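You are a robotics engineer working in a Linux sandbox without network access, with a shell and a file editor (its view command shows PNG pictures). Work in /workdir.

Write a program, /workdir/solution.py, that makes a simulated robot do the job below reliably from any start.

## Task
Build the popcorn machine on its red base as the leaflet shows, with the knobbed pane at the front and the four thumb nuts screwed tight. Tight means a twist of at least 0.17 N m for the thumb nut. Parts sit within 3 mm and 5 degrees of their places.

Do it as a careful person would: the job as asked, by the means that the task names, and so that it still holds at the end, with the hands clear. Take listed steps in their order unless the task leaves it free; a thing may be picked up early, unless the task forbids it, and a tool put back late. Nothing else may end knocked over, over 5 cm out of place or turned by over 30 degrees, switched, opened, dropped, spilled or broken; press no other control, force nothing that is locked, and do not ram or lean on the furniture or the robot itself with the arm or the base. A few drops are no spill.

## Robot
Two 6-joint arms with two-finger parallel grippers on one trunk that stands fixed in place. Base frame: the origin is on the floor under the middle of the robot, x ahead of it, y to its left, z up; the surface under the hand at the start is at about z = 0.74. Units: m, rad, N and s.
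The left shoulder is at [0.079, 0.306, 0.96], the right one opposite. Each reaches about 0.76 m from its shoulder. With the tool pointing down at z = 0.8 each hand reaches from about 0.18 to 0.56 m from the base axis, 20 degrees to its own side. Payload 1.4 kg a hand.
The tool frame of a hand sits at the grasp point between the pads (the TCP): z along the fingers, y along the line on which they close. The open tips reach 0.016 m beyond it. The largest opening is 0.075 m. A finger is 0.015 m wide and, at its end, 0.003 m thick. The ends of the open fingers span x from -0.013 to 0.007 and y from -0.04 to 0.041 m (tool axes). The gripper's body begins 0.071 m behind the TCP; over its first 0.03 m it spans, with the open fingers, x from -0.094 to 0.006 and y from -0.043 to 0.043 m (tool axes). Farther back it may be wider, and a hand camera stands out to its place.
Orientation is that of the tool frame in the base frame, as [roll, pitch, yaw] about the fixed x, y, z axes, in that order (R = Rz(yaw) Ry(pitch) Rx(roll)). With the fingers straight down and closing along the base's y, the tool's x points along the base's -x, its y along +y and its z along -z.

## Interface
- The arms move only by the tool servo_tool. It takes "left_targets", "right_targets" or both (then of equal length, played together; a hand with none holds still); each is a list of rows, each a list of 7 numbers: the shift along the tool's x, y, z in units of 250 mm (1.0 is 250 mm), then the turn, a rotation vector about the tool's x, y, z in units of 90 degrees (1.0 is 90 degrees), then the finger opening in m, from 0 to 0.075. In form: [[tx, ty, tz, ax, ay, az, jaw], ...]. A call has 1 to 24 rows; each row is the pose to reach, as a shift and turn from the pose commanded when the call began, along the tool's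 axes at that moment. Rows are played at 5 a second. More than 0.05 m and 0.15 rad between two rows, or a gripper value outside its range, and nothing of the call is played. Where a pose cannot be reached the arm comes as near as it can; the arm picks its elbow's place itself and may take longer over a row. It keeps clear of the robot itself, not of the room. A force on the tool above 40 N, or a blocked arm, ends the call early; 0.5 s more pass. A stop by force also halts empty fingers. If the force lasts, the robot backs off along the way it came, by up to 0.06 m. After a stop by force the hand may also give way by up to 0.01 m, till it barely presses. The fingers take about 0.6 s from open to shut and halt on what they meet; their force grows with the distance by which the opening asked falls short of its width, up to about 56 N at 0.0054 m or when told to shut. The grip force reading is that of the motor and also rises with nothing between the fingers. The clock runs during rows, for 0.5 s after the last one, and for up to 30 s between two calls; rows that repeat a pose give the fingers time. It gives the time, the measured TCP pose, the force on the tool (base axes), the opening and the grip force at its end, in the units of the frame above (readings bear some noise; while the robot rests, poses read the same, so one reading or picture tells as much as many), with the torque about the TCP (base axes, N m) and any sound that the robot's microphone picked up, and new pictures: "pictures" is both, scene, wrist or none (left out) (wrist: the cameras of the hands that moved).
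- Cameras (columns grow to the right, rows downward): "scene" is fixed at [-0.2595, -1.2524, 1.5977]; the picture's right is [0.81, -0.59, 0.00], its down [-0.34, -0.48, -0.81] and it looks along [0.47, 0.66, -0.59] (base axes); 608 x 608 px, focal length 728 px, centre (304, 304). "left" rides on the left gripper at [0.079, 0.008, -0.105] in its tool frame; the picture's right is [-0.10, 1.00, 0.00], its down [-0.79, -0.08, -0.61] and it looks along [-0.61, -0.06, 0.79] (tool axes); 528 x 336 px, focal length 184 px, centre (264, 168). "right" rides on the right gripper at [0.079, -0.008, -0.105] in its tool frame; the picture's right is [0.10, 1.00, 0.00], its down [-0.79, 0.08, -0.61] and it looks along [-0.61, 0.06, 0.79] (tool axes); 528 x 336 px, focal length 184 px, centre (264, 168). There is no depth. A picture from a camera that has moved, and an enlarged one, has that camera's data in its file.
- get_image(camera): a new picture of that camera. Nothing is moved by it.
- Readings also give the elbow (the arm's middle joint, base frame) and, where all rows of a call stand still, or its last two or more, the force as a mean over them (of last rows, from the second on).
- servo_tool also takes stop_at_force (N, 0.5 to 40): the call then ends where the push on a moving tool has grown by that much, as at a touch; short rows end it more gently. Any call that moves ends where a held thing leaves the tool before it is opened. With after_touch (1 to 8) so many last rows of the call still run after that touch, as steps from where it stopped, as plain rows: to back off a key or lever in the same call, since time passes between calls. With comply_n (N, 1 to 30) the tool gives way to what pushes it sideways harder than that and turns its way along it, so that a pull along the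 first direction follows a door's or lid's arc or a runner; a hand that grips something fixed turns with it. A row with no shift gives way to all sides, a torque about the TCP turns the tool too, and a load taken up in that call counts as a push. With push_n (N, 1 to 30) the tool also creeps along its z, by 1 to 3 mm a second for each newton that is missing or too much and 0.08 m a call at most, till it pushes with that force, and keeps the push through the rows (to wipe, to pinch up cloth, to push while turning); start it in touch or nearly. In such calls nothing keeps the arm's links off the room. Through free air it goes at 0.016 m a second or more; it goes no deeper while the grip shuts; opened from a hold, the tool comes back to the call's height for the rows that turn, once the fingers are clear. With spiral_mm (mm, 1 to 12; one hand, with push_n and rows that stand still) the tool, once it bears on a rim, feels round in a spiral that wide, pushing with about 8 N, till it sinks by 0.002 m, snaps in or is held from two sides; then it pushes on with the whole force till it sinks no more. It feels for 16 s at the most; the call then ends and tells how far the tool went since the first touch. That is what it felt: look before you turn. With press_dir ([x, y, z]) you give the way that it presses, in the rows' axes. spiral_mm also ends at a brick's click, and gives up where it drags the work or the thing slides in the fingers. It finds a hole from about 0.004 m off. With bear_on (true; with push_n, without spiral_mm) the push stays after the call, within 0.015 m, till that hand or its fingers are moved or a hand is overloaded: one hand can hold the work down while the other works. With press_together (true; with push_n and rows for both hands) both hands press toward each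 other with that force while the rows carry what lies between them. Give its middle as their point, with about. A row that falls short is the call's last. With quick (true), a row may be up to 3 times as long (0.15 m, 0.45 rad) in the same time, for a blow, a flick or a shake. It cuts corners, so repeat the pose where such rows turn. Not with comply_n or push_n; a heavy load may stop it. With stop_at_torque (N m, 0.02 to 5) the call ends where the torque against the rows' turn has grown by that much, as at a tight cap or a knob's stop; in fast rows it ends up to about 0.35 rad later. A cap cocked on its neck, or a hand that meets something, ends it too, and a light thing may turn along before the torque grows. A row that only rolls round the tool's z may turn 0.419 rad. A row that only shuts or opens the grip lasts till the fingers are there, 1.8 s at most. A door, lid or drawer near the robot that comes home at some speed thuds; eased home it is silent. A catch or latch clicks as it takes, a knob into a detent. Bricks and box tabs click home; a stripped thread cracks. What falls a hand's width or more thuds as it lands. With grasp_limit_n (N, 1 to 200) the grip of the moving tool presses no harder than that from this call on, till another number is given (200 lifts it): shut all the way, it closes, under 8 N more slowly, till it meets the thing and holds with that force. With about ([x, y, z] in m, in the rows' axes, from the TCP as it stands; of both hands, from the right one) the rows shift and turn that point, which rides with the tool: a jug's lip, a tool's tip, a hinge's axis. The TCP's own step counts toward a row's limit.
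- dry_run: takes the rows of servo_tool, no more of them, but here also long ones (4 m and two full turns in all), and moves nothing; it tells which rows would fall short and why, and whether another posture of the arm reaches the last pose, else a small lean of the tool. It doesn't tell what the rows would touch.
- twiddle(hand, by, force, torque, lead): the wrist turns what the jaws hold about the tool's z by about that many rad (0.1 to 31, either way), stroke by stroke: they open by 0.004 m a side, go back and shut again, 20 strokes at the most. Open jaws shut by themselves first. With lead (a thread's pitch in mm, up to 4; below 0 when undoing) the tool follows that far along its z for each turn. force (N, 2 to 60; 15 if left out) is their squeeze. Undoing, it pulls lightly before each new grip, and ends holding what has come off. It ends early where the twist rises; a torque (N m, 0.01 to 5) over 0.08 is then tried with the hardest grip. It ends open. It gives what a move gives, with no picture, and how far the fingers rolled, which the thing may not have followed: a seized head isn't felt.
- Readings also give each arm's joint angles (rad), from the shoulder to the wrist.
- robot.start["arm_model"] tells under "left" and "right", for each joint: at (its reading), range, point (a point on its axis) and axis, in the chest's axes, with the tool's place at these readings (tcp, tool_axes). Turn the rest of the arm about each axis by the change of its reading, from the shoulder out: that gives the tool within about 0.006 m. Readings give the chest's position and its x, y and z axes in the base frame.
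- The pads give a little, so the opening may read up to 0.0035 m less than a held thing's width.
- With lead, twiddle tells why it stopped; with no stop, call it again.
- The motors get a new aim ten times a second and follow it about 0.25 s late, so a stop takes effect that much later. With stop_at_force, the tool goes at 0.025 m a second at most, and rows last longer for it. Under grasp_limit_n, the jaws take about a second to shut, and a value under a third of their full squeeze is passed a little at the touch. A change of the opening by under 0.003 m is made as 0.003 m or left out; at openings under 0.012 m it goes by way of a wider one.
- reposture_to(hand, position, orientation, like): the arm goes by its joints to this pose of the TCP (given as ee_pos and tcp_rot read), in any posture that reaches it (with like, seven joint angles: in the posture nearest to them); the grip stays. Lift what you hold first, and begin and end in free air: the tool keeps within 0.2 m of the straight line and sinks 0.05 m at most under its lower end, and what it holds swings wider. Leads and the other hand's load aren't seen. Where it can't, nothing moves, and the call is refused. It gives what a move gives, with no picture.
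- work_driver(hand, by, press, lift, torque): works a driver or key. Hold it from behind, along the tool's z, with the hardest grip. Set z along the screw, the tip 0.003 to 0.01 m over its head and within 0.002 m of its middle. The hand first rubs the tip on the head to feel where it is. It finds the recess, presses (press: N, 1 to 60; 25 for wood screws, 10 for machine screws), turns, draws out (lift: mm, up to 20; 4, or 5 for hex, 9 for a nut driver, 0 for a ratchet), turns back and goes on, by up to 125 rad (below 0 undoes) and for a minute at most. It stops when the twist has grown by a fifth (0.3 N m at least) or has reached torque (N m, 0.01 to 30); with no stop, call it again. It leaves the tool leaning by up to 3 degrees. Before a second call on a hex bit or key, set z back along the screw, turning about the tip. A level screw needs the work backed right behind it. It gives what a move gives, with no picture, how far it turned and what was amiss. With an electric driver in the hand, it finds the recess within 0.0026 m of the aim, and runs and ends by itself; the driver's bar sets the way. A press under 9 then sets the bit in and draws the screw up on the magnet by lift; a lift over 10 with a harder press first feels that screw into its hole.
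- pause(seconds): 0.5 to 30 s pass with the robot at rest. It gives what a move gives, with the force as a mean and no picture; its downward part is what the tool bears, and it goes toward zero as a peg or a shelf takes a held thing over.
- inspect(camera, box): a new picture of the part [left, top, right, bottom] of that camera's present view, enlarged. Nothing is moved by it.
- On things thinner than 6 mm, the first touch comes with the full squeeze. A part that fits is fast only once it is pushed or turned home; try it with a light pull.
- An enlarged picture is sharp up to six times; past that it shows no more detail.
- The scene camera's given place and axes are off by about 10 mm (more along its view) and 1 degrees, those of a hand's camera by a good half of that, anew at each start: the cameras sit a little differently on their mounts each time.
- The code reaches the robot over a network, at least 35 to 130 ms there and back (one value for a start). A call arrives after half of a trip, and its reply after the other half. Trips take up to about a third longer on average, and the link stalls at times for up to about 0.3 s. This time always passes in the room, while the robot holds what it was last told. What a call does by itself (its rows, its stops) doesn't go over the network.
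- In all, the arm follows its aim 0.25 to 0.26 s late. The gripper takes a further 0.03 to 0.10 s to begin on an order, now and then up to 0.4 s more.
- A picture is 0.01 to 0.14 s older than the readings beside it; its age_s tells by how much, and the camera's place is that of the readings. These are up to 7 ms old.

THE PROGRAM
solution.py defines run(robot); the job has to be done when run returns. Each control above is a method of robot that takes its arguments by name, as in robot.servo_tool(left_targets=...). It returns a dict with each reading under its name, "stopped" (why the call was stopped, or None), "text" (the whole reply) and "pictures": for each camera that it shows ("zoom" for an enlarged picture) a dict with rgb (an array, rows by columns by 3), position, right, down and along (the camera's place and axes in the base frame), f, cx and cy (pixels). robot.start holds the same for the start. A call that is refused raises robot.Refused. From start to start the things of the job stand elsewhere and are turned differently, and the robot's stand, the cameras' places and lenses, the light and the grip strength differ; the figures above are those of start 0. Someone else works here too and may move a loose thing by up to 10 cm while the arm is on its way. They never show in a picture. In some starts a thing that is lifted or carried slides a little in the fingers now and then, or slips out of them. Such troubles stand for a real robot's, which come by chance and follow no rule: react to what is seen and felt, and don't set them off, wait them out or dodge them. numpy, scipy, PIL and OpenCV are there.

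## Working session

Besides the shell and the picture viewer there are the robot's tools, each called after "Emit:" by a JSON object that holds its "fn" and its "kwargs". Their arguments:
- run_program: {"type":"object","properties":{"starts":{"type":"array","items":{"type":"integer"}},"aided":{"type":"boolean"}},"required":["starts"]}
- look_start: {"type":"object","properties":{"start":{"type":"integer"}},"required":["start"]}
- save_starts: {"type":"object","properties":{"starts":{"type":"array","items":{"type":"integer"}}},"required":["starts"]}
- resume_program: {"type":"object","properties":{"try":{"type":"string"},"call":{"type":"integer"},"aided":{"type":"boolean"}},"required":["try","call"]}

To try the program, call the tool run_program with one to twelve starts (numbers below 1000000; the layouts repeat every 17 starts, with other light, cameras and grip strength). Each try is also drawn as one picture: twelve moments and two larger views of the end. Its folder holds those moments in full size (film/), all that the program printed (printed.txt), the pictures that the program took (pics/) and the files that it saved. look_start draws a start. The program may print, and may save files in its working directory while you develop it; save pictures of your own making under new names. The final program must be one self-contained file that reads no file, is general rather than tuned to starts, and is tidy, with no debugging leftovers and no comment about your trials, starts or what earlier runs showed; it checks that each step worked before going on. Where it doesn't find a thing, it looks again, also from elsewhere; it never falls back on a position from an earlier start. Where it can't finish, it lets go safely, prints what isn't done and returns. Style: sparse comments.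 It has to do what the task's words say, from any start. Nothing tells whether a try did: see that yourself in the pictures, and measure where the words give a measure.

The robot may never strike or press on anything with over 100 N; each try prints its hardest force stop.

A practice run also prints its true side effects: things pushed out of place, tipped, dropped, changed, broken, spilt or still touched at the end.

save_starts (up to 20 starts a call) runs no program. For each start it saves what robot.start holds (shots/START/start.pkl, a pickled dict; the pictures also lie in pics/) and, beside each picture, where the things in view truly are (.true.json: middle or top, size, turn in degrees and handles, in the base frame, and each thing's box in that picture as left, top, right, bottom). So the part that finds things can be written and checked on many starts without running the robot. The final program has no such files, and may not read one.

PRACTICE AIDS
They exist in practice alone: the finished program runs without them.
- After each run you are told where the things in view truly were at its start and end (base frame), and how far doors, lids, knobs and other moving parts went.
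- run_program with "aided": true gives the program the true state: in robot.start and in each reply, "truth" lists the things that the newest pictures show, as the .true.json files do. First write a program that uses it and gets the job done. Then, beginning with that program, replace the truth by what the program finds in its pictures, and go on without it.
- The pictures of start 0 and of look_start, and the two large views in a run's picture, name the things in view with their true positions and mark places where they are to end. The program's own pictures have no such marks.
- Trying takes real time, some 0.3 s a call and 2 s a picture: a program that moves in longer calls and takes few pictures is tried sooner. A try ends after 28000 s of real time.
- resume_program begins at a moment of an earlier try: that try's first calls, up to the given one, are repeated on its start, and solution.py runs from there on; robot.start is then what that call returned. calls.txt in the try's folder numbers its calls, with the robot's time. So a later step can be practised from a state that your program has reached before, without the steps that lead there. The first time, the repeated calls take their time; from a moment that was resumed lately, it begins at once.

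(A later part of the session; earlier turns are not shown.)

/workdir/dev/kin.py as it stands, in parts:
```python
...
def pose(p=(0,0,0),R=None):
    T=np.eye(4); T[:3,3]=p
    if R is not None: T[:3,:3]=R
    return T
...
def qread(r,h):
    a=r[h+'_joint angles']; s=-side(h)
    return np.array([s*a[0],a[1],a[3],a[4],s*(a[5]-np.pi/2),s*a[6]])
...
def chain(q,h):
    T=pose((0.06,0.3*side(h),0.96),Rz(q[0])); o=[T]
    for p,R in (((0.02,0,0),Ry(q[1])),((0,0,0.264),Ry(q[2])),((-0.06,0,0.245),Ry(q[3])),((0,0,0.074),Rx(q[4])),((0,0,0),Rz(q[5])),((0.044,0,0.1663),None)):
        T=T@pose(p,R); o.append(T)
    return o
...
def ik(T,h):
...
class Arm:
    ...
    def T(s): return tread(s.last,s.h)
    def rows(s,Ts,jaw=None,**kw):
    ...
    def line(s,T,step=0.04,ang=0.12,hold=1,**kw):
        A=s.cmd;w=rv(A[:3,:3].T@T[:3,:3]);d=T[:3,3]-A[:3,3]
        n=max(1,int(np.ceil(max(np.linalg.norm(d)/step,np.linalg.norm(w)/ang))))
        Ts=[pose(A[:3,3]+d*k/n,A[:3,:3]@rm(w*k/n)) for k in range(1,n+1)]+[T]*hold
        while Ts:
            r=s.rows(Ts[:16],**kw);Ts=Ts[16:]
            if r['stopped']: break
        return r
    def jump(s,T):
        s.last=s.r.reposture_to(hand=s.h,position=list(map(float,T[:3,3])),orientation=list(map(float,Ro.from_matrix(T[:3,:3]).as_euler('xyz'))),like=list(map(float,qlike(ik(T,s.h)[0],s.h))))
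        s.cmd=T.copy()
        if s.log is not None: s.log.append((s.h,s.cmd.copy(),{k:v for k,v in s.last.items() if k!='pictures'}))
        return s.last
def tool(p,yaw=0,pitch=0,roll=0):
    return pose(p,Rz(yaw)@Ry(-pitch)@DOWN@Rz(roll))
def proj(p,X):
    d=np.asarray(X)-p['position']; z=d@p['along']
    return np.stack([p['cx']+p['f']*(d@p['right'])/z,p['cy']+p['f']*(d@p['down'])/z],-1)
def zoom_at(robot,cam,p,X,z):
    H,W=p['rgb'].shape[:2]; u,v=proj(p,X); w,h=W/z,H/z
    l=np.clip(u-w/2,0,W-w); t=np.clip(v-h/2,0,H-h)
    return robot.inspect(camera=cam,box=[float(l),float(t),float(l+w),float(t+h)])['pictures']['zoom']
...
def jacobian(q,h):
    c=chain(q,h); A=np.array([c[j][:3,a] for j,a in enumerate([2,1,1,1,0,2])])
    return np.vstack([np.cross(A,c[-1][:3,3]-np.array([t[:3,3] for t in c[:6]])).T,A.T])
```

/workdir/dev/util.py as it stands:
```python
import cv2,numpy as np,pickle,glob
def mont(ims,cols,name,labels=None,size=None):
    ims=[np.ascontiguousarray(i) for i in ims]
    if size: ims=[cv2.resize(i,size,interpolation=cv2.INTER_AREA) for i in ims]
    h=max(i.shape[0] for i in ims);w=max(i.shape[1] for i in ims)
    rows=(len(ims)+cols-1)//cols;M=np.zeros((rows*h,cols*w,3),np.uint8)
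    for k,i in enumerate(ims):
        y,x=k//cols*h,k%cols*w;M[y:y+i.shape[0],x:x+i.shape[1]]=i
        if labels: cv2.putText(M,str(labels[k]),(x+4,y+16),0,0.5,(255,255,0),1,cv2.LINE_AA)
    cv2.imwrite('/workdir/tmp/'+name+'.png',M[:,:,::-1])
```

View /workdir/start0/pics/000_scene.png

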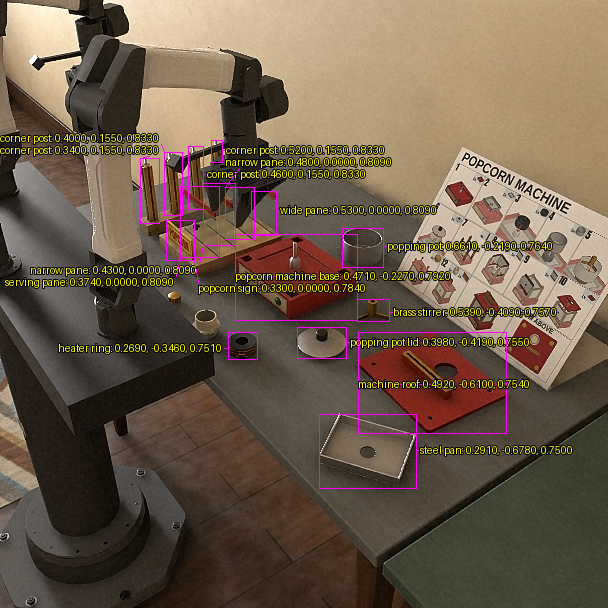

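```bash
cd /workdir; ls tmp; cat solution.py; cat dev/t3.py dev/t5.py; ls shots/0 shots/0/pics; cat shots/0/pics/*scene.true.json | head -c 3000
```

```text
a.png
b.png
cal.pkl
m0.png
m1.png
m2.png
import sys; sys.path.insert(0,'/workdir/dev')
from kin import *
import pickle,cv2
def run(robot):
    log=[];rng=np.random.default_rng(0);res=[];shots=[]
    L,R=Arm(robot,'left',log),Arm(robot,'right',log);h='right'
    B=np.array([0.391,-0.186,0.79])
    T=look(B,0.24,0.33,0.45); R.jump(T)
    p=robot.get_image(camera=h)['pictures'][h]
    FR=np.array([4.5,10,10,9,6,5.5])*1e-3
    def q(): return ik(R.T(),h)[0]
    for meth in 'ABCD':
      for trial in range(6):
        G=pose(T[:3,3]+rng.uniform(-.004,.004,3),T[:3,:3]);qg=ik(G,h)[0];es=[]
        qc=qg.copy();bias=np.zeros(6)
        for it in range(7):
            e=qg-q()
            if meth=='A':
                qc=qg if it==0 else qc+e*0.8
                R.rows([fk(qc,h)])
            elif meth=='B':
                cur=ik(R.cmd,h)[0]
                big=np.abs(e)>0.001
                same=(cur-q())*np.sign(e)>FR*0.8
                qc=np.where(big,np.where(same,cur+e,qg+FR*np.sign(e)),cur)
                R.rows([fk(qc,h)])
            else:
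                if it: bias+=e*0.6
                n=8 if meth=='C' else 14
                R.rows([fk(qg+bias+FR*2.2*np.array([1,1,-1,1,1,1])*(-1)**k*(1-k/n*0.8),h) for k in range(n)]+[fk(qg+bias,h)])
            es.append(np.r_[(R.T()[:3,3]-G[:3,3])*1000,rv(R.T()[:3,:3]@G[:3,:3].T)*1000])
            if meth in'AC' and trial<3: shots.append((R.last,R.cmd.copy(),zoom_at(robot,h,p,B,1.6)))
        res.append((meth,np.array(es)))
    pickle.dump((res,shots),open('log.pkl','wb'))
from vis import *
import pickle
from scipy.optimize import least_squares
D=pickle.load(open('../tmp/cal.pkl','rb'))
def grav(q,h):
    c=chain(q,h); ms=[(1,1.3,(0,0,.13)),(2,1.0,(-.05,0,.13)),(3,.45,(0,0,.05)),(5,1.0,(0,0,.08))]
    t=np.zeros(6); ax=[2,1,1,1,0,2]
    for k,m,p in ms:
        P=app(c[k],p)
        for j in range(k+1): t[j]+=np.cross(P-c[j][:3,3],[0,0,-9.81*m])@c[j][:3,ax[j]]
    return t
for st in(6,8):
    E=[d for d in D if d[0]==st and d[1]=='right']
    T0=E[0][4]@pose((0,0,0.009))
    Q=[ik(tread(d[2],'right'),'right')[0] for d in E]; QC=[ik(d[3],'right')[0] for d in E]
    C0=inv(tread(E[0][2],'right'))@E[0][6]
    G=[grav(q,'right') for q in Q]
    def res(x,mode,full=False):
        r=[]
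        for d,q,qc,g in zip(E,Q,QC,G):
            qq=q+x[:6]+(x[18:24]*g if mode>0 else 0)+(x[24:30]*np.tanh((qc-q)/0.002) if mode>1 else 0)
            Tc=fk(qq,'right')@C0@pose(x[6:9],rm(x[9:12]))
            e=diff(Tc@inv(d[6])@d[5]@pose((0,0,.04)),nudge(T0,x[12:18])@pose((0,0,.04)))
            r.append(e*1000*[1,1,1,.3,.3,.3])
        if full: return np.array(r)/[1,1,1,.3,.3,.3]
        return np.r_[np.concatenate(r)/0.2,x[:6]/0.04,x[6:9]/0.005,x[9:12]/0.01,x[12:18]/[.0005,.0005,.002,.0001,.0001,.005],x[18:24]/0.02,x[24:30]/0.01]
    for mode in(0,1,2):
        s=least_squares(res,np.zeros(30),args=(mode,));R=res(s.x,mode,True)
        print(st,mode,'rms',np.sqrt((R**2).mean(0)).round(2));print((s.x.reshape(5,6)*1000).round(1))
    print(R.round(1))
from pshapes import *
from util import *
def topface(h=0):
    S=Shape().block(.196,.166,-.04,0).rect(.196,.166,0).rect(.13,.1003,0)
    for i in(-1,1):
        for j in(-1,1): S.rect(.0204,.0204,0,(i*.08,j*.065))
    return S
def rect(p,O,U,V,ur,vr,s,step=5):
    u,v=np.meshgrid(np.arange(ur[0],ur[1],1/s),np.arange(vr[1],vr[0],-1/s))
    uv=p.proj(O+u[...,None]*U*1e-3+v[...,None]*V*1e-3).astype(np.float32)
    im=cv2.remap(p.rgb,uv[...,0],uv[...,1],cv2.INTER_CUBIC)
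    for k in range(int(np.ceil(vr[0]/step))*step,int(vr[1]),step):
        y=int(round((vr[1]-k)*s));im[y:y+1,::6]=(0,255,255);cv2.putText(im,str(k),(0,y),0,0.35,(0,255,255))
    for k in range(int(np.ceil(ur[0]/step))*step,int(ur[1]),step):
        x=int(round((k-ur[0])*s));im[::6,x]=(0,255,255)
        if k%10==0: cv2.putText(im,str(k),(x,10),0,0.35,(0,255,255))
    return im
def side_view(p,c,ur,vr,s):
    d=c-p.T[:3,3];d[2]=0;d/=np.linalg.norm(d)
    return rect(p,c,np.array([d[1],-d[0],0]),np.array([0,0,1.]),ur,vr,s)
if __name__=='__main__':
    p,t=pickle.load(open('../runs/004_start0/pics.pkl','rb'))
    b=t[0];T=pose((*b['centre'][:2],.79),Rz(np.radians(b['yaw'])))@pose((0,.003,0))
    pics=[Pic(p[k]) for k in p if k!='scene' ]
    sd=[.02]*3+[.015]*3
    T1,sc,H=locate(topface(),T,pics[:1],(),sd,150)
    T1,sc,H=refine(topface(),T1,[pics[i] for i in(0,3,5)],(),T,sd,(20,12,5,3));print(sc)
    for q in pics: q.T=inv(T1)@q.T
    X,Y,Z=np.eye(3)
    ims=[rect(pics[5],X*.098,Y,Z,(-95,-35),(-55,5),7),rect(pics[2],-Y*.083,X,Z,(40,100),(-55,5),7),side_view(pics[0],np.zeros(3),(-30,30),(-5,60),7),
      rect(pics[0],Y*.05,X,Z,(-60,0),(-30,30),7)]
    out,t,log=pickle.load(open('../runs/005_start6/pics.pkl','rb'))
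    for f,i,kw,vr in((pot,18,dict(i=82),(0,60)),(lid,21,dict(k=21.6),(-10,50))):
        b=[x for x in t if x['name']==out[i]['name']][0];T=pose((*b['centre'][:2],.745));q=Pic(out[i]['pics'][2])
        T1,sc,H=locate(f(**kw),T,[q],(),[.02]*3+[.01]*3,50);print(sc,T1[:3,3]);ims.append(side_view(q,T1[:3,3],(-50,50),vr,4.2))
    o,log=pickle.load(open('../runs/006_start6/pics.pkl','rb'))
    q=Pic(o['up']);Th=tread(log[-7][2],'right')
    p,t=pickle.load(open('../runs/004_start12/pics.pkl','rb'))
    ims+=[p['t_2_1']['rgb'][150:600,:420],p['t_1_0']['rgb'][100:550,100:520]]
    mont(ims,4,'a')
    mont([np.clip((o[k][0]['rgb'][130:,90:440]/255.)**0.5*255,0,255).astype(np.uint8) for k in('jaw0.075','jaw0.025')],2,'b',size=(875,515))
shots/0:
pics
start.pkl

shots/0/pics:
000_left.json
000_left.png
000_left.true.json
000_right.json
000_right.png
000_right.true.json
000_scene.json
000_scene.png
000_scene.true.json
{"time_s": 0.0, "things": [{"name": "popcorn machine base", "centre": [0.471, -0.227, 0.792], "size": [0.196, 0.172, 0.104], "yaw": -89.0, "tilt": 0, "foot_top_z": [0.74, 0.844], "box": [235, 234, 357, 320]}, {"name": "steel pan", "centre": [0.291, -0.678, 0.75], "size": [0.128, 0.098, 0.02], "yaw": 122.0, "tilt": 0, "foot_top_z": [0.74, 0.76], "box": [319, 414, 416, 488]}, {"name": "heater ring", "centre": [0.269, -0.346, 0.751], "size": [0.052, 0.052, 0.022], "yaw": -139.0, "tilt": 0, "foot_top_z": [0.74, 0.762], "box": [228, 332, 257, 359]}, {"name": "popping pot", "centre": [0.661, -0.219, 0.764], "size": [0.088, 0.088, 0.048], "yaw": -75.0, "tilt": 0, "foot_top_z": [0.74, 0.788], "box": [342, 228, 383, 267]}, {"name": "brass stirrer", "centre": [0.539, -0.409, 0.757], "size": [0.055, 0.064, 0.034], "yaw": -62.0, "tilt": 0, "foot_top_z": [0.74, 0.774], "box": [357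, 299, 389, 321]}, {"name": "popping pot lid", "centre": [0.398, -0.419, 0.755], "size": [0.092, 0.092, 0.031], "yaw": -101.0, "tilt": 0, "foot_top_z": [0.74, 0.771], "box": [297, 327, 346, 358]}, {"name": "corner post", "centre": [0.34, 0.155, 0.833], "size": [0.02, 0.02, 0.174], "yaw": -90.0, "tilt": 0, "foot_top_z": [0.746, 0.92], "box": [140, 158, 159, 223]}, {"name": "corner post", "centre": [0.4, 0.155, 0.833], "size": [0.02, 0.02, 0.174], "yaw": -90.0, "tilt": 0, "foot_top_z": [0.746, 0.92], "box": [164, 152, 182, 215]}, {"name": "corner post", "centre": [0.46, 0.155, 0.833], "size": [0.02, 0.02, 0.174], "yaw": -90.0, "tilt": 0, "foot_top_z": [0.746, 0.92], "box": [188, 146, 203, 209]}, {"name": "corner post", "centre": [0.52, 0.155, 0.833], "size": [0.02, 0.02, 0.174], "yaw": -90.0, "tilt": 0, "foot_top_z": [0.746, 0.92], "box": [211, 140, 222, 162]}, {"name": "wide pane", "centre": [0.53, 0.0, 0.809], "size": [0.148, 0.003, 0.129], "yaw": -90.0, "tilt": 0, "foot_top_z": [0.745, 0.874], "box": [251, 191, 276, 235]}, {"name": "narrow pane", "centre": [0.48, 0.0, 0.809], "size": [0.118, 0.003, 0.129], "yaw": -90.0, "tilt": 0, "foot_top_z": [0.745, 0.874], "box": [225, 187, 254, 239]}, {"name": "narrow pane", "centre": [0.43, 0.0, 0.809], "size": [0.118, 0.003, 0.129], "yaw": -90.0, "tilt": 0, "foot_top_z": [0.745, 0.874], "box": [203, 183, 235, 245]}, {"name": "serving pane", "centre": [0.374, 0.0, 0.809], "size": [0.148, 0.015, 0.129], "yaw": -90.0, "tilt": 0, "foot_top_z": [0.745, 0.874], "box": [180, 186, 219, 257]}, {"name": "machine roof", "centre": [0.492, -0.61, 0.754], "size": [0.202, 0.172, 0.028], "yaw": -95.0, "tilt": 0, "foot_top_z": [0.74, 0.768], "box": [358, 332, 506, 433]}, {"name": "popcorn sign", "centre": [0.33, 0.0, 0.784], "size": [0.11, 0.004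, 0.062], "yaw": -90.0, "tilt": 0, "foot_top_z": [0.753, 0.815], "box": [166, 220, 194, 260]}]}
```

```bash
cd /workdir; cat > dev/lay.py <<'E'
import json,glob,numpy as np
def layout(k):
    out={}
    for f in sorted(glob.glob('/workdir/shots/%d/pics/*.true.json'%k)):
        for t in json.load(open(f))['things']:
            out[(t['name'],tuple(t['centre']))]=t
    return list(out.values())
if __name__=='__main__':
    import cv2
    from util import mont
    ims=[]
    for k in range(17):
        im=np.full((400,400,3),255,np.uint8);s=300
        def P(x,y): return (int(160-y*s),int(330-x*s))
        for t in layout(k):
            c=t['centre'];a=np.radians(t['yaw']);R=np.array([[np.cos(a),-np.sin(a)],[np.sin(a),np.cos(a)]])
            pts=[P(*(c[:2]+R@[i*t['size'][0]/2,j*t['size'][1]/2])) for i,j in((1,1),(-1,1),(-1,-1),(1,-1))]
            n=t['name']
            if any(w in n for w in('pot','ring','cup','stirrer')): cv2.circle(im,P(*c[:2]),int(t['size'][0]/2*s),(0,0,255),1)
            else: cv2.polylines(im,[np.array(pts)],True,(255,0,0) if 'base' in n else (0,0,0),1)
            if 'pane' not in n and 'post' not in n: cv2.putText(im,n.split()[-1][:4],(P(*c[:2])[0]-12,P(*c[:2])[1]+3),0,0.35,(0,120,0))
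        for y in(.3,-.3): cv2.circle(im,P(.06,y),3,(0,0,0),-1)
        cv2.circle(im,P(.06,-.3),int(.41*s),(200,200,200),1)
        cv2.putText(im,str(k),(5,95),0,0.6,(255,0,0))
        ims.append(im[80:320,20:])
    mont(ims,4,'a')
E
cd dev; python lay.py; python -c "
from lay import *
for t in layout(3): print(t['name'],t['centre'],t['yaw'])"
```

```text
popcorn machine base [0.391, -0.186, 0.792] -86.0
steel pan [0.285, -0.609, 0.75] -4.0
heater ring [0.268, -0.445, 0.751] -123.0
popping pot [0.573, -0.282, 0.764] -110.0
brass stirrer [0.234, -0.349, 0.757] 13.0
popping pot lid [0.375, -0.355, 0.755] -90.0
corner post [0.34, 0.205, 0.833] -90.0
corner post [0.4, 0.205, 0.833] -90.0
corner post [0.46, 0.205, 0.833] -90.0
corner post [0.52, 0.205, 0.833] -90.0
wide pane [0.53, 0.05, 0.809] -90.0
narrow pane [0.48, 0.05, 0.809] -90.0
narrow pane [0.43, 0.05, 0.809] -90.0
serving pane [0.374, 0.05, 0.809] -90.0
machine roof [0.502, -0.547, 0.754] 65.0
popcorn sign [0.33, 0.05, 0.784] -90.0
```

View /workdir/tmp/a.png

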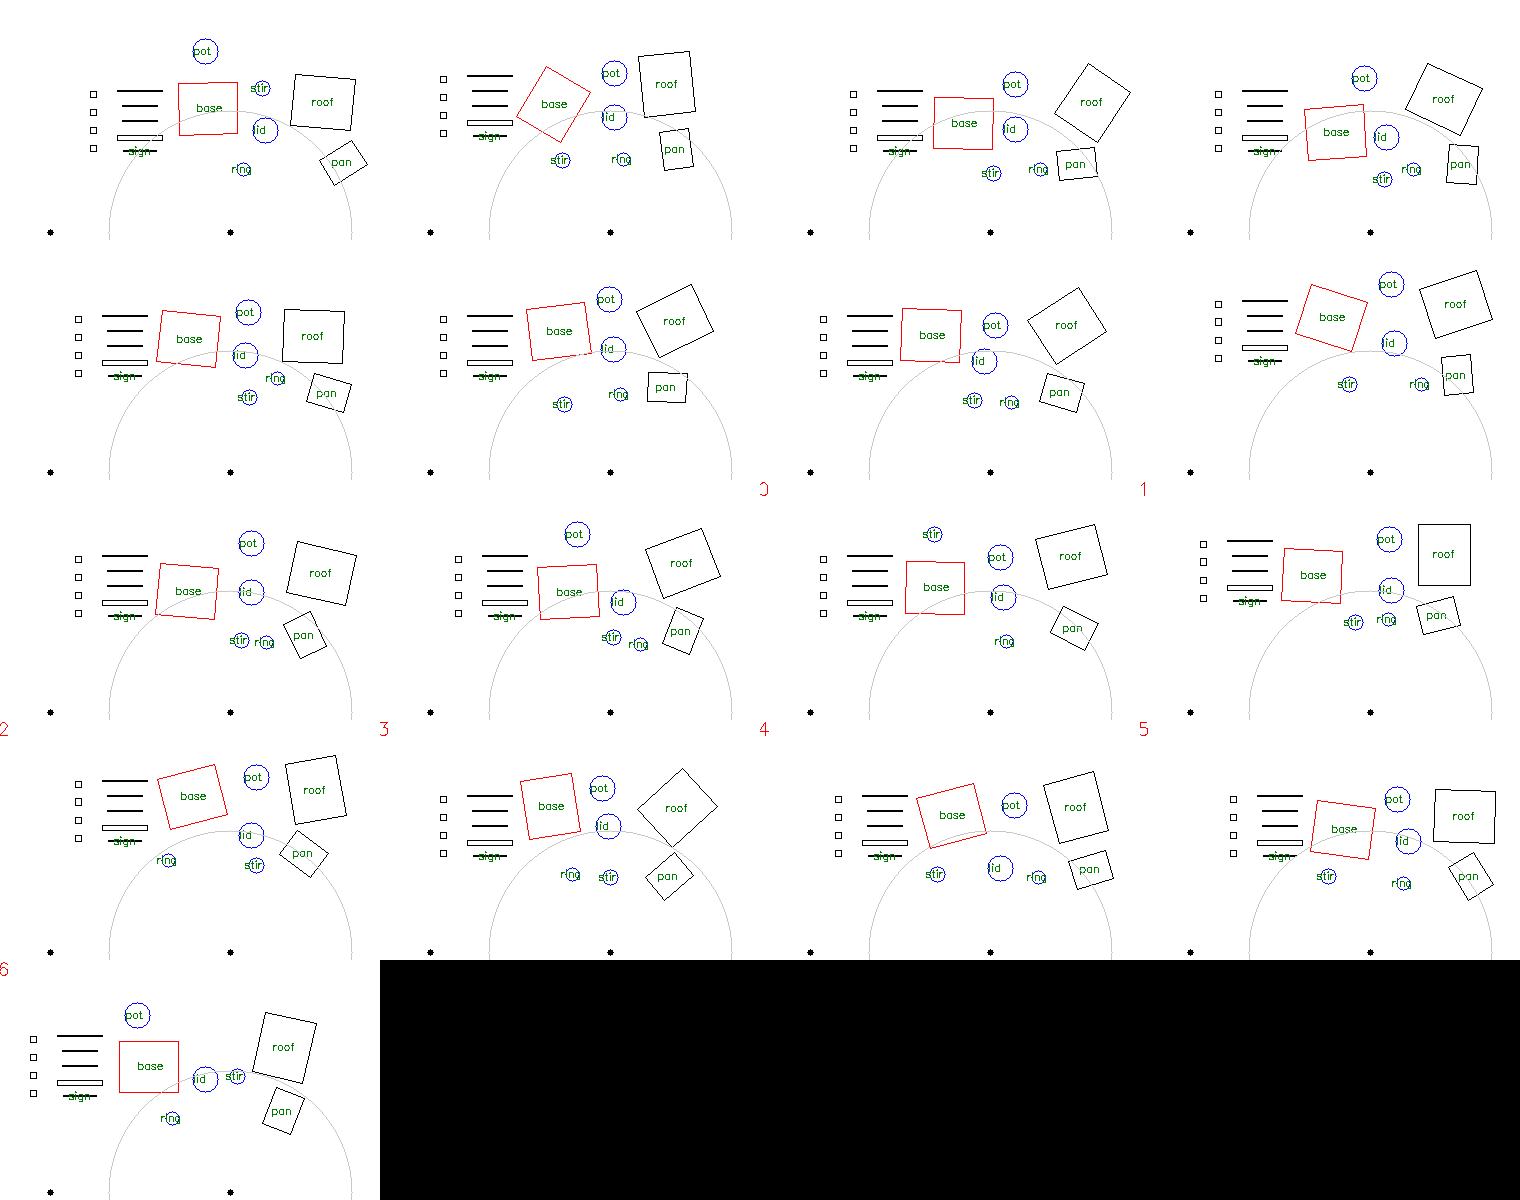

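```bash
cd /workdir; cat > solution.py <<'E'
import sys; sys.path.insert(0,'/workdir/dev')
from kin import *
import pickle
def run(robot):
    L,R=Arm(robot,'left'),Arm(robot,'right');h='right'
    S=robot.start['pictures']['scene'];eye=np.array(S['position']);out=[]
    rng=np.random.default_rng(0)
    for ax,sg in((1,1),(1,-1),(0,1),(0,-1),(2,1)):
        best=None
        for it in range(4000):
            p=rng.uniform([.15,-.7,.95],[.5,-.35,1.15]);d=eye-p;d/=np.linalg.norm(d)
            u=np.cross(d,rng.normal(size=3));u/=np.linalg.norm(u);M=np.zeros((3,3));M[:,ax]=d*sg;M[:,(ax+1)%3]=u;M[:,(ax+2)%3]=np.cross(d*sg,u)
            q,m=ik(pose(p,M),h);uv=proj(S,p-M[:,2]*.08)
            if (uv<90).any() or (uv>518).any() or chain(q,h)[4][2,3]<.93: continue
            if best is None or m>best[0]: best=(m,pose(p,M))
        print(ax,sg,best[0])
        if best[0]<0.02: continue
        try: R.jump(best[1])
        except robot.Refused as e: print(e);continue
        for jaw in(0.075,0.0):
            R.rows([R.cmd]*4,jaw)
            out.append((ax,sg,jaw,R.T(),zoom_at(robot,'scene',S,R.T()[:3,3]-R.T()[:3,2]*.08,3.5)))
    pickle.dump(out,open('hand.pkl','wb'))
    B=[t for t in robot.start['truth'] if 'base' in t['name']][0]['centre']
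    yaw=np.arctan2(B[1]+.3,B[0]-.06)
    R.jaw=.075
    R.jump(tool((B[0]-.05,B[1],.95),yaw,.5));R.line(tool((B[0],B[1],.87),yaw,.5));R.line(tool((B[0],B[1],.812),yaw,.5))
    R.rows([R.cmd]*5,0)
    print(R.last['text'])
    R.line(tool((B[0]-.09,B[1],.812),yaw,.5),step=.01);print(R.last['text'])
    R.rows([R.cmd]*5,.075)
    R.line(tool((B[0]-.1,B[1],.92),yaw,.5));R.rows([R.cmd]*5,0)
    R.line(tool((B[0]-.25,B[1]-.085,.92),0,0));R.line(tool((B[0]-.25,B[1]-.085,.775),0,0))
    for k in range(8):
        R.line(tool((B[0]-.25+.022*(k+1),B[1]-.085,.775),0,0),step=.008);print(R.last['right_ft_force'],R.last['stopped'])
    R.line(tool((B[0]-.2,B[1]-.1,.92),0,0))
E
python -c "
import sys;sys.path.insert(0,'dev')
from lay import *
import pickle
for k in range(17): print(k,pickle.load(open('shots/%d/start.pkl'%k,'rb'))['pictures']['scene']['position'],[t['centre'] for t in layout(k) if 'base' in t['name']])"
```

```text
0 [-0.2595 -1.2524  1.5977] [[0.471, -0.227, 0.792]]
1 [-0.3873  0.6946  2.2455] [[0.485, -0.112, 0.792]]
2 [ 0.0359 -1.3657  1.6913] [[0.422, -0.211, 0.792]]
3 [-0.0421 -0.9126  1.5361] [[0.391, -0.186, 0.792]]
4 [0.1032 0.108  1.9451] [[0.503, -0.163, 0.792]]
5 [ 0.0184 -1.2042  1.6929] [[0.529, -0.129, 0.792]]
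6 [0.0275 0.2354 2.2152] [[0.515, -0.104, 0.792]]
7 [ 0.16   -1.3065  1.6656] [[0.574, -0.171, 0.792]]
8 [0.0135 0.3849 1.7279] [[0.461, -0.157, 0.792]]
9 [ 0.0235 -1.2035  1.8031] [[0.46, -0.162, 0.792]]
10 [ 0.3261 -0.8297  1.6496] [[0.474, -0.117, 0.792]]
11 [ 0.0214 -1.1961  1.6128] [[0.514, -0.107, 0.792]]
12 [-0.3509  0.7641  1.6439] [[0.577, -0.175, 0.792]]
13 [ 0.1274 -1.1018  1.8576] [[0.544, -0.102, 0.792]]
14 [0.0887 0.5002 1.7065] [[0.514, -0.173, 0.792]]
15 [0.0256 0.9393 2.0557] [[0.467, -0.21, 0.792]]
16 [-0.1682  0.6209  1.8621] [[0.477, -0.03, 0.792]]
```

Emit:
{"fn": "run_program", "kwargs": {"starts": [7], "aided": true}}

```text
start 7: the program ran to its end; ended at 55 s after 39 calls; force stops 0; side effects: none; picture: runs/009_start7/film.png
truly, at the start (base frame, m): popcorn machine base middle [0.574, -0.171, 0.792], turned -108.0 degrees; steel pan middle [0.383, -0.592, 0.75], turned 5.0 degrees; heater ring middle [0.351, -0.47, 0.751], turned -53.0 degrees; popping pot middle [0.685, -0.371, 0.764], turned -122.0 degrees; brass stirrer middle [0.353, -0.232, 0.757], turned 79.0 degrees; popping pot lid middle [0.488, -0.381, 0.755], turned -95.0 degrees; corner post middle [0.44, 0.205, 0.833], turned -90.0 degrees; corner post middle [0.5, 0.205, 0.833], turned -90.0 degrees; corner post middle [0.56, 0.205, 0.833], turned -90.0 degrees; corner post middle [0.62, 0.205, 0.833], turned -90.0 degrees; wide pane middle [0.63, 0.05, 0.809], turned -90.0 degrees; narrow pane middle [0.58, 0.05, 0.809], turned -90.0 degrees; narrow pane middle [0.53, 0.05, 0.809], turned -90.0 degrees; serving pane middle [0.474, 0.05, 0.809], turned -90.0 degrees; machine roof middle [0.618, -0.587, 0.754], turned 108.0 degrees; popcorn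 sign middle [0.43, 0.05, 0.784], turned -90.0 degrees
truly, at the end (base frame, m): popcorn machine base middle [0.543, -0.176, 0.792], turned -114.0 degrees; steel pan middle [0.383, -0.592, 0.75], turned 5.0 degrees; heater ring middle [0.351, -0.47, 0.751], turned -53.0 degrees; popping pot middle [0.685, -0.371, 0.764], turned -122.0 degrees; brass stirrer middle [0.353, -0.232, 0.757], turned 79.0 degrees; popping pot lid middle [0.488, -0.381, 0.755], turned -95.0 degrees; corner post middle [0.44, 0.205, 0.833], turned -90.0 degrees; corner post middle [0.5, 0.205, 0.833], turned -90.0 degrees; corner post middle [0.56, 0.205, 0.833], turned -90.0 degrees; corner post middle [0.62, 0.205, 0.833], turned -90.0 degrees; wide pane middle [0.63, 0.05, 0.809], turned -90.0 degrees; narrow pane middle [0.58, 0.05, 0.809], turned -90.0 degrees; narrow pane middle [0.53, 0.05, 0.809], turned -90.0 degrees; serving pane middle [0.474, 0.05, 0.809], turned -90.0 degrees; machine roof middle [0.618, -0.587, 0.754], turned 108.0 degrees; popcorn sign middle [0.43, 0.05, 0.784], turned -90.0 degrees
1 1 0.2737461602569531
1 -1 1.3129092695994915
0 1 0.6931824772868056
0 -1 1.3218289853650613
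2 1 -0.1750907895922773
time: 30.7
left_ee_pos: [0.2811, 0.4371, 0.9741]
left_tcp_rot: [3.135, -0.011, -3.136]
left_ft_force: [0.2, 0.6, 0.5]
left_mean force: [0.0, -0.11, -0.19]
left_ft_torque: [0.02, 0.0, -0.01]
left_finger_gap: 0.075
left_grip_force: 0.1
left_joint angles: [-0.471, 0.106, 0.0, 1.738, 1.302, 1.581, -0.466]
left_elbow: [0.103, 0.322, 1.2232]
right_ee_pos: [0.5748, -0.1713, 0.8189]
right_tcp_rot: [-3.135, 0.508, -2.896]
right_ft_force: [-2.3, 0.3, 1.3]
right_mean force: [-3.02, -0.41, 1.6]
right_ft_torque: [-0.05, -0.01, -0.07]
right_finger_gap: 0.0214
right_grip_force: 51.2
right_joint angles: [0.246, 0.834, 0.0, 1.33, 0.471, 1.578, 0.0]
right_elbow: [0.269, -0.247, 1.1371]
right joints allow a turn about the tool's z of: [2.094, -2.094]
chest position: [0.0001, 0.0001, 0.9598]
chest axes: [[1.0, 0.0, 0.0], [0.0, 1.0, 0.0], [0.0, 0.0, 1.0]]
time: 33.3
left_ee_pos: [0.2811, 0.4371, 0.9741]
left_tcp_rot: [3.135, -0.011, -3.136]
left_ft_force: [-0.8, 0.4, 0.0]
left_ft_torque: [0.03, -0.01, 0.02]
left_finger_gap: 0.075
left_grip_force: 0.0
left_joint angles: [-0.471, 0.106, 0.0, 1.738, 1.302, 1.581, -0.466]
left_elbow: [0.103, 0.322, 1.2232]
right_ee_pos: [0.532, -0.1737, 0.8183]
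right_tcp_rot: [-3.122, 0.667, -2.92]
right_ft_force: [16.2, 0.0, -2.9]
right_ft_torque: [0.06, -0.2, 0.02]
right_finger_gap: 0.0214
right_grip_force: 50.7
right_joint angles: [0.276, 0.595, 0.0, 1.824, 0.058, 1.625, 0.044]
right_elbow: [0.2221, -0.254, 1.179]
right joints allow a turn about the tool's z of: [2.094, -2.094]
chest position: [0.0004, 0.0001, 0.9598]
chest axes: [[1.0, 0.0, -0.0003], [0.0, 1.0, 0.0], [0.0003, 0.0, 1.0]]
[-4.6, 0.5, 0.3] None
[-4.3, -0.7, 0.2] None
[-4.8, -0.5, 0.4] None
[-4.8, -0.9, 0.5] None
[-6.3, 0.3, 1.2] None
[-7.7, -0.7, 2.5] None
[-10.8, -0.9, 2.9] None
[-11.4, -2.4, 3.5] None
```

```bash
cd /workdir/dev; cat > t6.py <<'E'
from t5 import *
D=pickle.load(open('../runs/009_start7/hand.pkl','rb'))
ims=[]
def rect2(p,T,U,V,O,ur,vr,s):
    u,v=np.meshgrid(np.arange(ur[0],ur[1],1/s),np.arange(vr[1],vr[0],-1/s))
    uv=p.proj(app(T,O+u[...,None]*U*1e-3+v[...,None]*V*1e-3)).astype(np.float32)
    im=cv2.remap(p.rgb,uv[...,0],uv[...,1],cv2.INTER_CUBIC);im=np.uint8((im/255.)**.6*255)
    for k in range(int(np.ceil(vr[0]/20))*20,int(vr[1]),20):
        y=int(round((vr[1]-k)*s));im[y:y+1,::5]=(0,255,255);cv2.putText(im,str(k),(0,y),0,0.35,(255,255,0))
    for k in range(int(np.ceil(ur[0]/20))*20,int(ur[1]),20):
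        x=int(round((k-ur[0])*s));im[::5,x]=(0,255,255);cv2.putText(im,str(k),(x,10),0,0.35,(255,255,0))
    return im
X,Y,Z=np.eye(3)
if __name__=='__main__':
  for ax,sg,jaw,T,p in D:
    if ax==1 and jaw==0: continue
    ims.append(rect2(Pic(p),T,X if ax==1 else Y,Z,np.zeros(3),(-130,130),(-220,60),2))
  mont(ims,3,'a')
E
python t6.py; python -c "
from kin import *
r={'right_joint angles':[0.276, 0.595, 0.0, 1.824, 0.058, 1.625, 0.044]}
q=qread(r,'right');qc=ik(tool((.484,-.171,.812),np.arctan2(.129,.514),.5),'right')[0]
J=jacobian(q,'right');t=J.T@[16.2,0,-2.9,.06,-.2,.02];print(q-qc,t,t/(q-qc))"
```

```text
[-0.0244  0.0463 -0.0326 -0.1789  0.0281 -0.0038] [-2.0263 -1.0575 -4.8944 -3.2488  0.6345 -0.1476] [ 83.0427 -22.8576 150.3622  18.1568  22.5941  38.3779]
```

View /workdir/tmp/a.png

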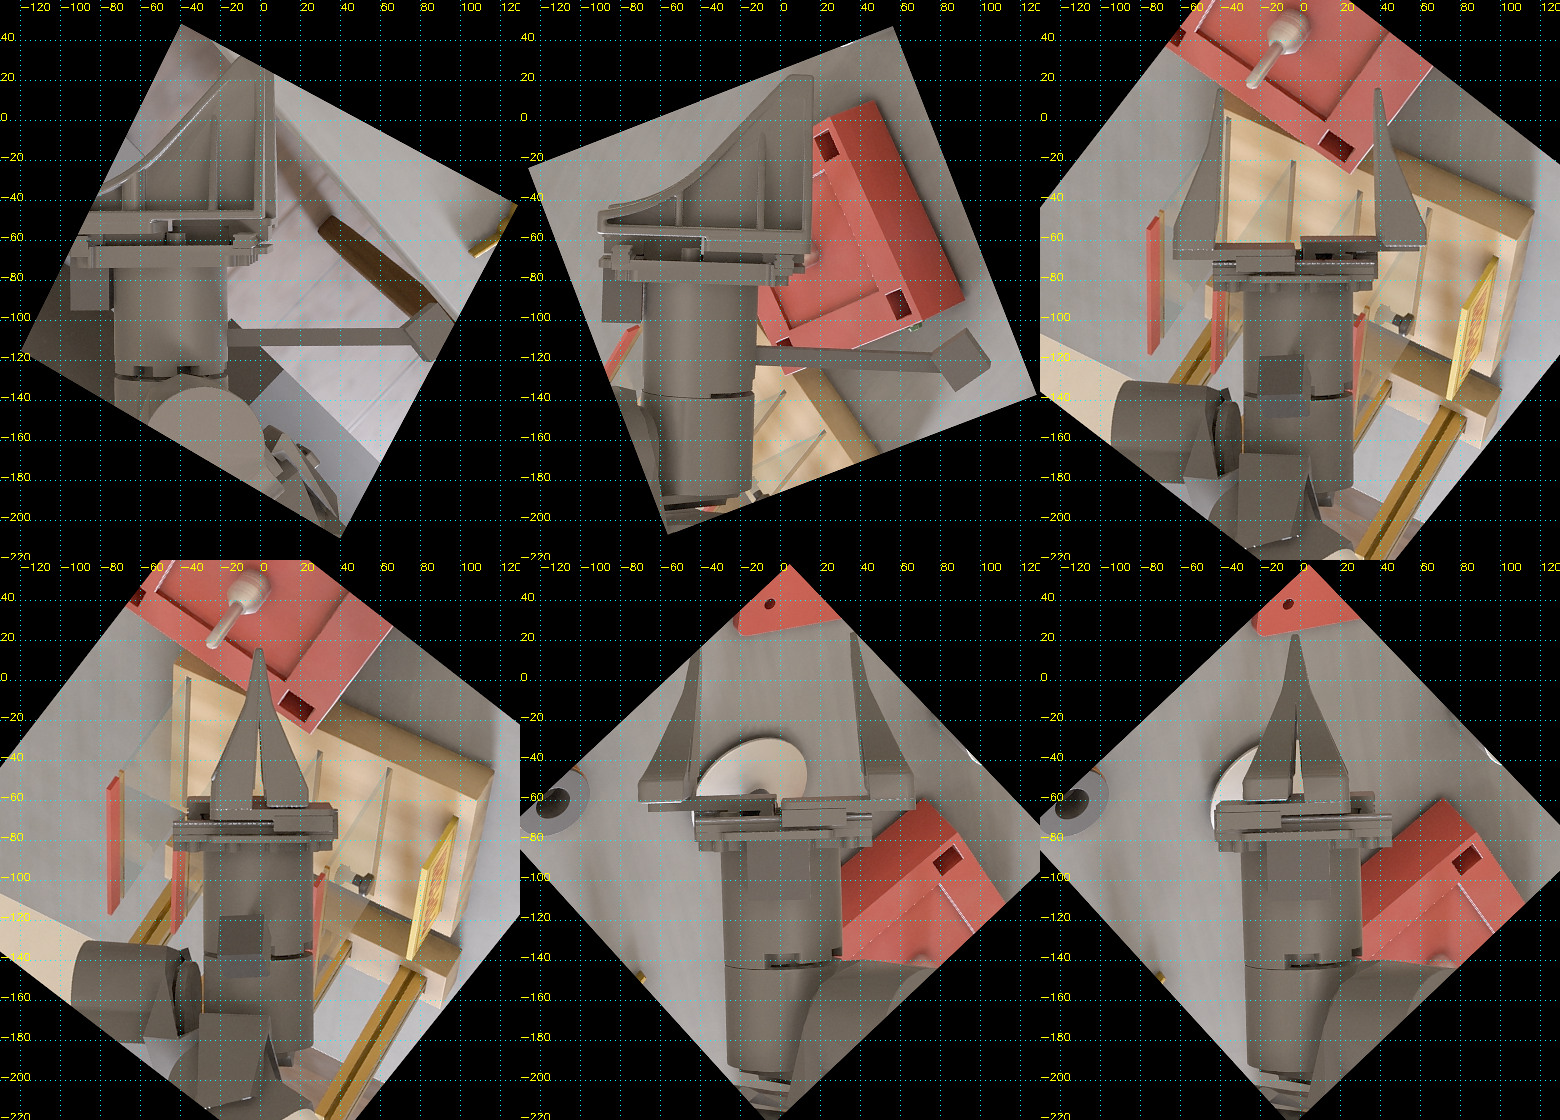

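```bash
mkdir -p /workdir/src; cd /workdir; df -h . | tail -1; cat > src/10_geometry.py <<'E'
"""Builds the popcorn machine with two arms, guided by the hand cameras."""
import itertools

import cv2
import numpy as np
from scipy.optimize import least_squares
from scipy.spatial.transform import Rotation

MM = 1e-3
PI = np.pi
X, Y, Z = np.eye(3)
CORNERS = np.array([(1, 1), (-1, 1), (-1, -1), (1, -1)])
norm = np.linalg.norm


class Trouble(Exception):
    """A step did not work; the caller may try again."""


# ---------------------------------------------------------------- poses

def turn(axis, angle):
    angle = np.asarray(angle, float)
    i, j = (axis + 1) % 3, (axis + 2) % 3
    R = np.zeros(angle.shape + (3, 3))
    R[..., axis, axis] = 1
    R[..., i, i] = R[..., j, j] = np.cos(angle)
    R[..., j, i] = np.sin(angle)
    R[..., i, j] = -np.sin(angle)
    return R


def pose(p=(0, 0, 0), R=np.eye(3)):
    p = np.asarray(p, float)
    T = np.zeros(np.broadcast_shapes(p.shape[:-1], R.shape[:-2]) + (4, 4))
    T[..., :3, :3], T[..., :3, 3], T[..., 3, 3] = R, p, 1
    return T


def upright(p, yaw=0.0):
    return pose(p, turn(2, yaw))


def inv(T):
    R = np.swapaxes(T[..., :3, :3], -1, -2)
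    return pose(-(R @ T[..., :3, 3:])[..., 0], R)


def apply(T, points):
    points = np.asarray(points, float)
    if points.ndim == 1:
        return T[..., :3, :3] @ points + T[..., :3, 3]
    return points @ np.swapaxes(T[..., :3, :3], -1, -2) + T[..., None, :3, 3]


def matrix(vector):
    return Rotation.from_rotvec(vector).as_matrix()


def nudge(T, d):
    """T shifted by d[:3] and turned about its own origin by d[3:], in outer axes."""
    d = np.asarray(d, float)
    return pose(T[..., :3, 3] + d[..., :3], matrix(d[..., 3:]) @ T[..., :3, :3])


def diff(A, B):
    R = A[..., :3, :3] @ np.swapaxes(B[..., :3, :3], -1, -2)
    return np.concatenate([A[..., :3, 3] - B[..., :3, 3], Rotation.from_matrix(R).as_rotvec()], -1)


def between(A, B, count):
    return nudge(A, np.linspace(0, 1, count + 1)[1:, None] * diff(B, A))


def about(point, vector):
    R = matrix(vector)
    return pose(point - R @ point, R)


def yaw_of(T):
    return np.arctan2(T[..., 1, 0] - T[..., 0, 1], T[..., 0, 0] + T[..., 1, 1])


def wrap(angle, period=2 * PI):
    return (angle + period / 2) % period - period / 2


def unit(v):
    return v / np.maximum(norm(v, axis=-1, keepdims=True), 1e-12)


def grid(*axes):
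    return np.array(list(itertools.product(*axes)), float).T


def tool(p, heading=0.0, pitch=0.0, roll=0.0):
    """Tool pose: fingers down, then pitched towards the heading and rolled."""
    return pose(p, turn(2, heading) @ turn(1, PI - np.asarray(pitch)) @ turn(2, roll))


# ---------------------------------------------------------------- kinematics

AXES = (2, 1, 1, 1, 0, 2)
LINKS = np.array([(0, 0, 0), (20, 0, 0), (0, 0, 264), (-60, 0, 245), (0, 0, 74), (0, 0, 0)]) * MM
TIP = np.array([44, 0, 166.3]) * MM
LOW = np.array([-2.583, -1.536, 0.035, -1.536, -1.536, -2.059])
HIGH = np.array([2.583, 2.059, 3.054, 1.536, 1.536, 2.059])
MASSES = ((1, 1.3, (0, 0, .13)), (2, 1.0, (-.05, 0, .13)), (3, .45, (0, 0, .05)), (5, 1.0, (0, 0, .08)))


def shoulder(side):
    return np.array([0.06, 0.3 * side, 0.96])


def frames(q, side):
    T, out = pose(shoulder(side)), []
    for j in range(6):
        T = T @ pose(LINKS[j], turn(AXES[j], q[..., j]))
        out.append(T)
    return out + [T @ pose(TIP)]


def forward(q, side):
    return frames(q, side)[-1]


def inverse(T, side):
    """Joint angles for tool poses, and how far they stay inside the arm's range."""
    wrist = apply(T, -TIP) - shoulder(side)
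    q1 = np.arctan2(wrist[..., 1], wrist[..., 0])
    M = turn(2, -q1) @ T[..., :3, :3]
    q5 = -np.arcsin(np.clip(M[..., 1, 2], -1, 1))
    q6 = np.arctan2(M[..., 1, 0], M[..., 1, 1])
    pitch = np.arctan2(M[..., 0, 2], M[..., 2, 2]) % (2 * PI)
    r = np.hypot(wrist[..., 0], wrist[..., 1]) - LINKS[1, 0] - LINKS[4, 2] * np.sin(pitch)
    z = wrist[..., 2] - LINKS[4, 2] * np.cos(pitch)
    a, b, d = LINKS[2, 2], norm(LINKS[3]), np.hypot(r, z)
    bend = np.arccos(np.clip((d * d - a * a - b * b) / (2 * a * b), -1, 1))
    q2 = np.arctan2(r, z) - np.arctan2(b * np.sin(bend), a + b * np.cos(bend))
    q3 = bend + np.arctan2(-LINKS[3, 0], LINKS[3, 2])
    q = np.stack([q1, q2, q3, pitch - q2 - q3, q5, q6], -1)
    return q, np.minimum(np.minimum(q - LOW, HIGH - q).min(-1), (a + b - d) * 8)


def jacobian(q, side):
    F = frames(q, side)
    axes = np.stack([F[j][..., :3, AXES[j]] for j in range(6)], -2)
    levers = np.stack([F[6][..., :3, 3] - F[j][..., :3, 3] for j in range(6)], -2)
    return np.concatenate([np.cross(axes, levers), axes], -1)


def weight_torque(q, side):
    F, torque = frames(q, side), np.zeros(q.shape)
    for link, mass, centre in MASSES:
        p = apply(F[link], centre)
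        for j in range(link + 1):
            moment = np.cross(p - F[j][..., :3, 3], -9.81 * mass * Z)
            torque[..., j] += (moment * F[j][..., :3, AXES[j]]).sum(-1)
    return torque


E
cat > dev/t7.py <<'E'
exec(open('/workdir/src/10_geometry.py').read())
np.set_printoptions(precision=2,suppress=True,linewidth=200)
def best(B,place,G,lifts):
    m=np.min([inverse(B@pose((0,0,l))@place@G,-1)[1] for l in lifts],0)
    return m
def fam(z,heads,tilts,xs=(0,)):
    h,t,x=grid(heads,np.radians(tilts),xs);return tool(np.c_[x,0*x,0*x+z],h,t),t
def margins(B):
    out=[]
    G,t=fam(.125,np.arange(4)*PI/2,[-10,0,10,20])
    out.append(min(best(B,pose((.08*i,.065*j,-.027)),G,(0,.04)).max() for i,j in CORNERS))
    G,t=fam(.12,(0,PI),np.arange(-30,61,10),(-.02,0,.02))
    out.append(min(best(B,upright(p,a),G,(0,.07,.145)).max() for p,a in(((0,.065,0),0),((0,-.065,0),0),((.08,0,0),PI/2),((-.08,0,0),PI/2))))
    G,t=fam(.025,(0,PI),np.arange(-20,41,10))
    out.append(best(B,pose((0,-.01,.13)),G,(0,.03)).max())
    G,t=fam(.052,(0,PI),np.arange(-20,51,10))
    out.append(best(B,pose((0,-.01,.14)),G,(0,.03)).max())
    G,t=fam(.018,np.arange(24)*PI/12,[0])
    out.append(min((best(B,pose((.08*i,.065*j,.138)),G,(0,.02))>0.03).sum() for i,j in CORNERS)*15)
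    return out
for r in(.28,.31,.34,.37,.40,.43,.46):
    M=np.array([margins(upright((.06+r,-.3,.79),np.radians(a))) for a in range(0,91,15)])
    print(r,*[M[:,k] for k in range(5)])
E
python dev/t7.py
```

```text
/dev/vda        252G  1.8G   80G   3% /
0.28 [0.58 0.54 0.51 0.52 0.53 0.56 0.64] [-0.16 -0.01  0.3   0.47  0.31  0.01 -0.13] [0.76 0.74 0.74 0.69 0.5  0.31 0.24] [0.78 0.77 0.73 0.66 0.38 0.16 0.09] [240. 240. 240. 240. 240. 240. 255.]
0.31 [0.67 0.6  0.59 0.57 0.6  0.65 0.72] [-0.24 -0.04  0.33  0.51  0.36 -0.01 -0.19] [0.79 0.76 0.83 0.72 0.52 0.31 0.22] [0.85 0.82 0.8  0.72 0.43 0.16 0.07] [210. 150. 135. 150. 150. 180. 240.]
0.34 [0.67 0.62 0.57 0.51 0.56 0.63 0.68] [-0.4  -0.11  0.35  0.55  0.39 -0.06 -0.3 ] [0.82 0.85 0.9  0.75 0.53 0.29 0.19] [0.88 0.85 0.88 0.76 0.47 0.15 0.04] [ 90.  60.  45.  45.  60.  90. 120.]
0.37 [0.56 0.46 0.39 0.35 0.41 0.52 0.63] [-0.45 -0.24  0.35  0.63  0.39 -0.15 -0.47] [0.92 0.96 0.91 0.75 0.53 0.27 0.14] [ 0.9   0.89  0.98  0.79  0.48  0.12 -0.02] [ 0.  0.  0.  0.  0.  0. 45.]
0.4 [0.35 0.25 0.18 0.13 0.2  0.31 0.44] [-0.42 -0.34  0.26  0.63  0.36 -0.35 -0.43] [1.04 1.01 0.91 0.74 0.51 0.23 0.07] [ 0.95  0.99  1.01  0.8   0.48  0.08 -0.1 ] [0. 0. 0. 0. 0. 0. 0.]
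0.43 [ 0.13  0.03  0.01 -0.09  0.01  0.09  0.23] [-0.55 -0.31  0.09  0.52  0.19 -0.31 -0.45] [ 1.04  1.    0.89  0.72  0.47  0.17 -0.03] [ 1.06  1.1   1.01  0.79  0.46  0.02 -0.28] [0. 0. 0. 0. 0. 0. 0.]
0.46 [-0.08 -0.19 -0.19 -0.18 -0.13 -0.12  0.01] [-0.76 -0.5  -0.09  0.36  0.01 -0.39 -0.65] [ 0.99  0.94  0.82  0.64  0.42  0.07 -0.31] [ 1.15  1.09  0.94  0.71  0.41 -0.1  -0.37] [0. 0. 0. 0. 0. 0. 0.]
```

```bash
cd /workdir/dev; python t3.py | head -24; python - <<'E'
import pickle,numpy as np
from util import *
from kin import *
o,log=pickle.load(open('../runs/006_start6/pics.pkl','rb'))
print(o.keys());ims=[]
for k in('jaw0.075','jaw0.025','jaw0'):
    k=[x for x in o if x.startswith(k)][-1];print(k,o[k][2],{a:b for a,b in o[k][1].items() if a!='rgb'})
    ims+=[np.uint8((o[k][i]['rgb']/255.)**.6*255) for i in(0,1)]
mont(ims,2,'a')
E
```

```text
6 0 rms [0.29 0.56 0.31 1.66 1.35 2.2 ]
[[  6.2   0.5   2.6 -13.5  13.    6.5]
 [  3.7   4.2  -3.1   7.5   2.1  -0.2]
 [  2.8   1.1  -1.4  -0.    0.    3.7]
 [  0.    0.    0.    0.    0.    0. ]
 [  0.    0.    0.    0.    0.    0. ]]
6 1 rms [0.29 0.51 0.31 1.47 0.93 2.22]
[[  6.3 -14.5  -0.2  -8.7  13.1   6.5]
 [  3.7   3.2  -1.9   7.3   2.1  -0.2]
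 [  2.2   0.9   0.6  -0.    0.    3.7]
 [  0.    1.   -0.3  10.    3.    0. ]
 [  0.    0.    0.    0.    0.    0. ]]
6 2 rms [0.21 0.26 0.26 1.32 1.04 1.2 ]
[[  5.7 -12.2  -7.1  -6.5  12.5   5.7]
 [  3.5   4.5  -3.1   6.9   1.9  -0.3]
 [  2.3   0.9   2.5  -0.    0.    4.5]
 [ -0.    1.    0.2   9.3   5.9   0. ]
 [ -2.   -1.   -1.2  -0.5  -0.3  -0.9]]
[[ 0.3 -0.2  0.1 -2.   0.4 -0.5]
 [-0.1  0.1  0.1  0.8  1.3 -0.3]
 [ 0.1 -0.4 -0.5 -0.9 -1.3 -2.4]
 [-0.3 -0.1  0.1 -0.1 -0.6  1.4]
 [ 0.3 -0.1  0.   1.6  0.4 -0.4]
 [ 0.3  0.  -0.1  2.  -0.1 -0.3]
dict_keys(['jaw0.075', 'jaw0.05', 'jaw0.025', 'jaw0', 'grip', 'up'])
jaw0.075 0.0751 {'position': array([ 0.1687, -0.3053,  0.9557]), 'right': array([-0.0563,  0.9961, -0.0688]), 'down': array([0.0072, 0.0693, 0.9976]), 'along': array([ 0.9984,  0.0557, -0.0112]), 'f': 551.2, 'cx': 264.0, 'cy': 174.0, 'age_s': 0.035}
jaw0.025 0.0251 {'position': array([ 0.1687, -0.3056,  0.9556]), 'right': array([-0.0563,  0.996 , -0.07  ]), 'down': array([0.0083, 0.0705, 0.9975]), 'along': array([ 0.9984,  0.0556, -0.0123]), 'f': 551.2, 'cx': 264.0, 'cy': 174.0, 'age_s': 0.034}
jaw0 0.0 {'position': array([ 0.1686, -0.3055,  0.9556]), 'right': array([-0.0576,  0.9959, -0.0703]), 'down': array([0.0084, 0.0709, 0.9975]), 'along': array([ 0.9983,  0.0569, -0.0125]), 'f': 551.2, 'cx': 264.0, 'cy': 174.0, 'age_s': 0.038}
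```

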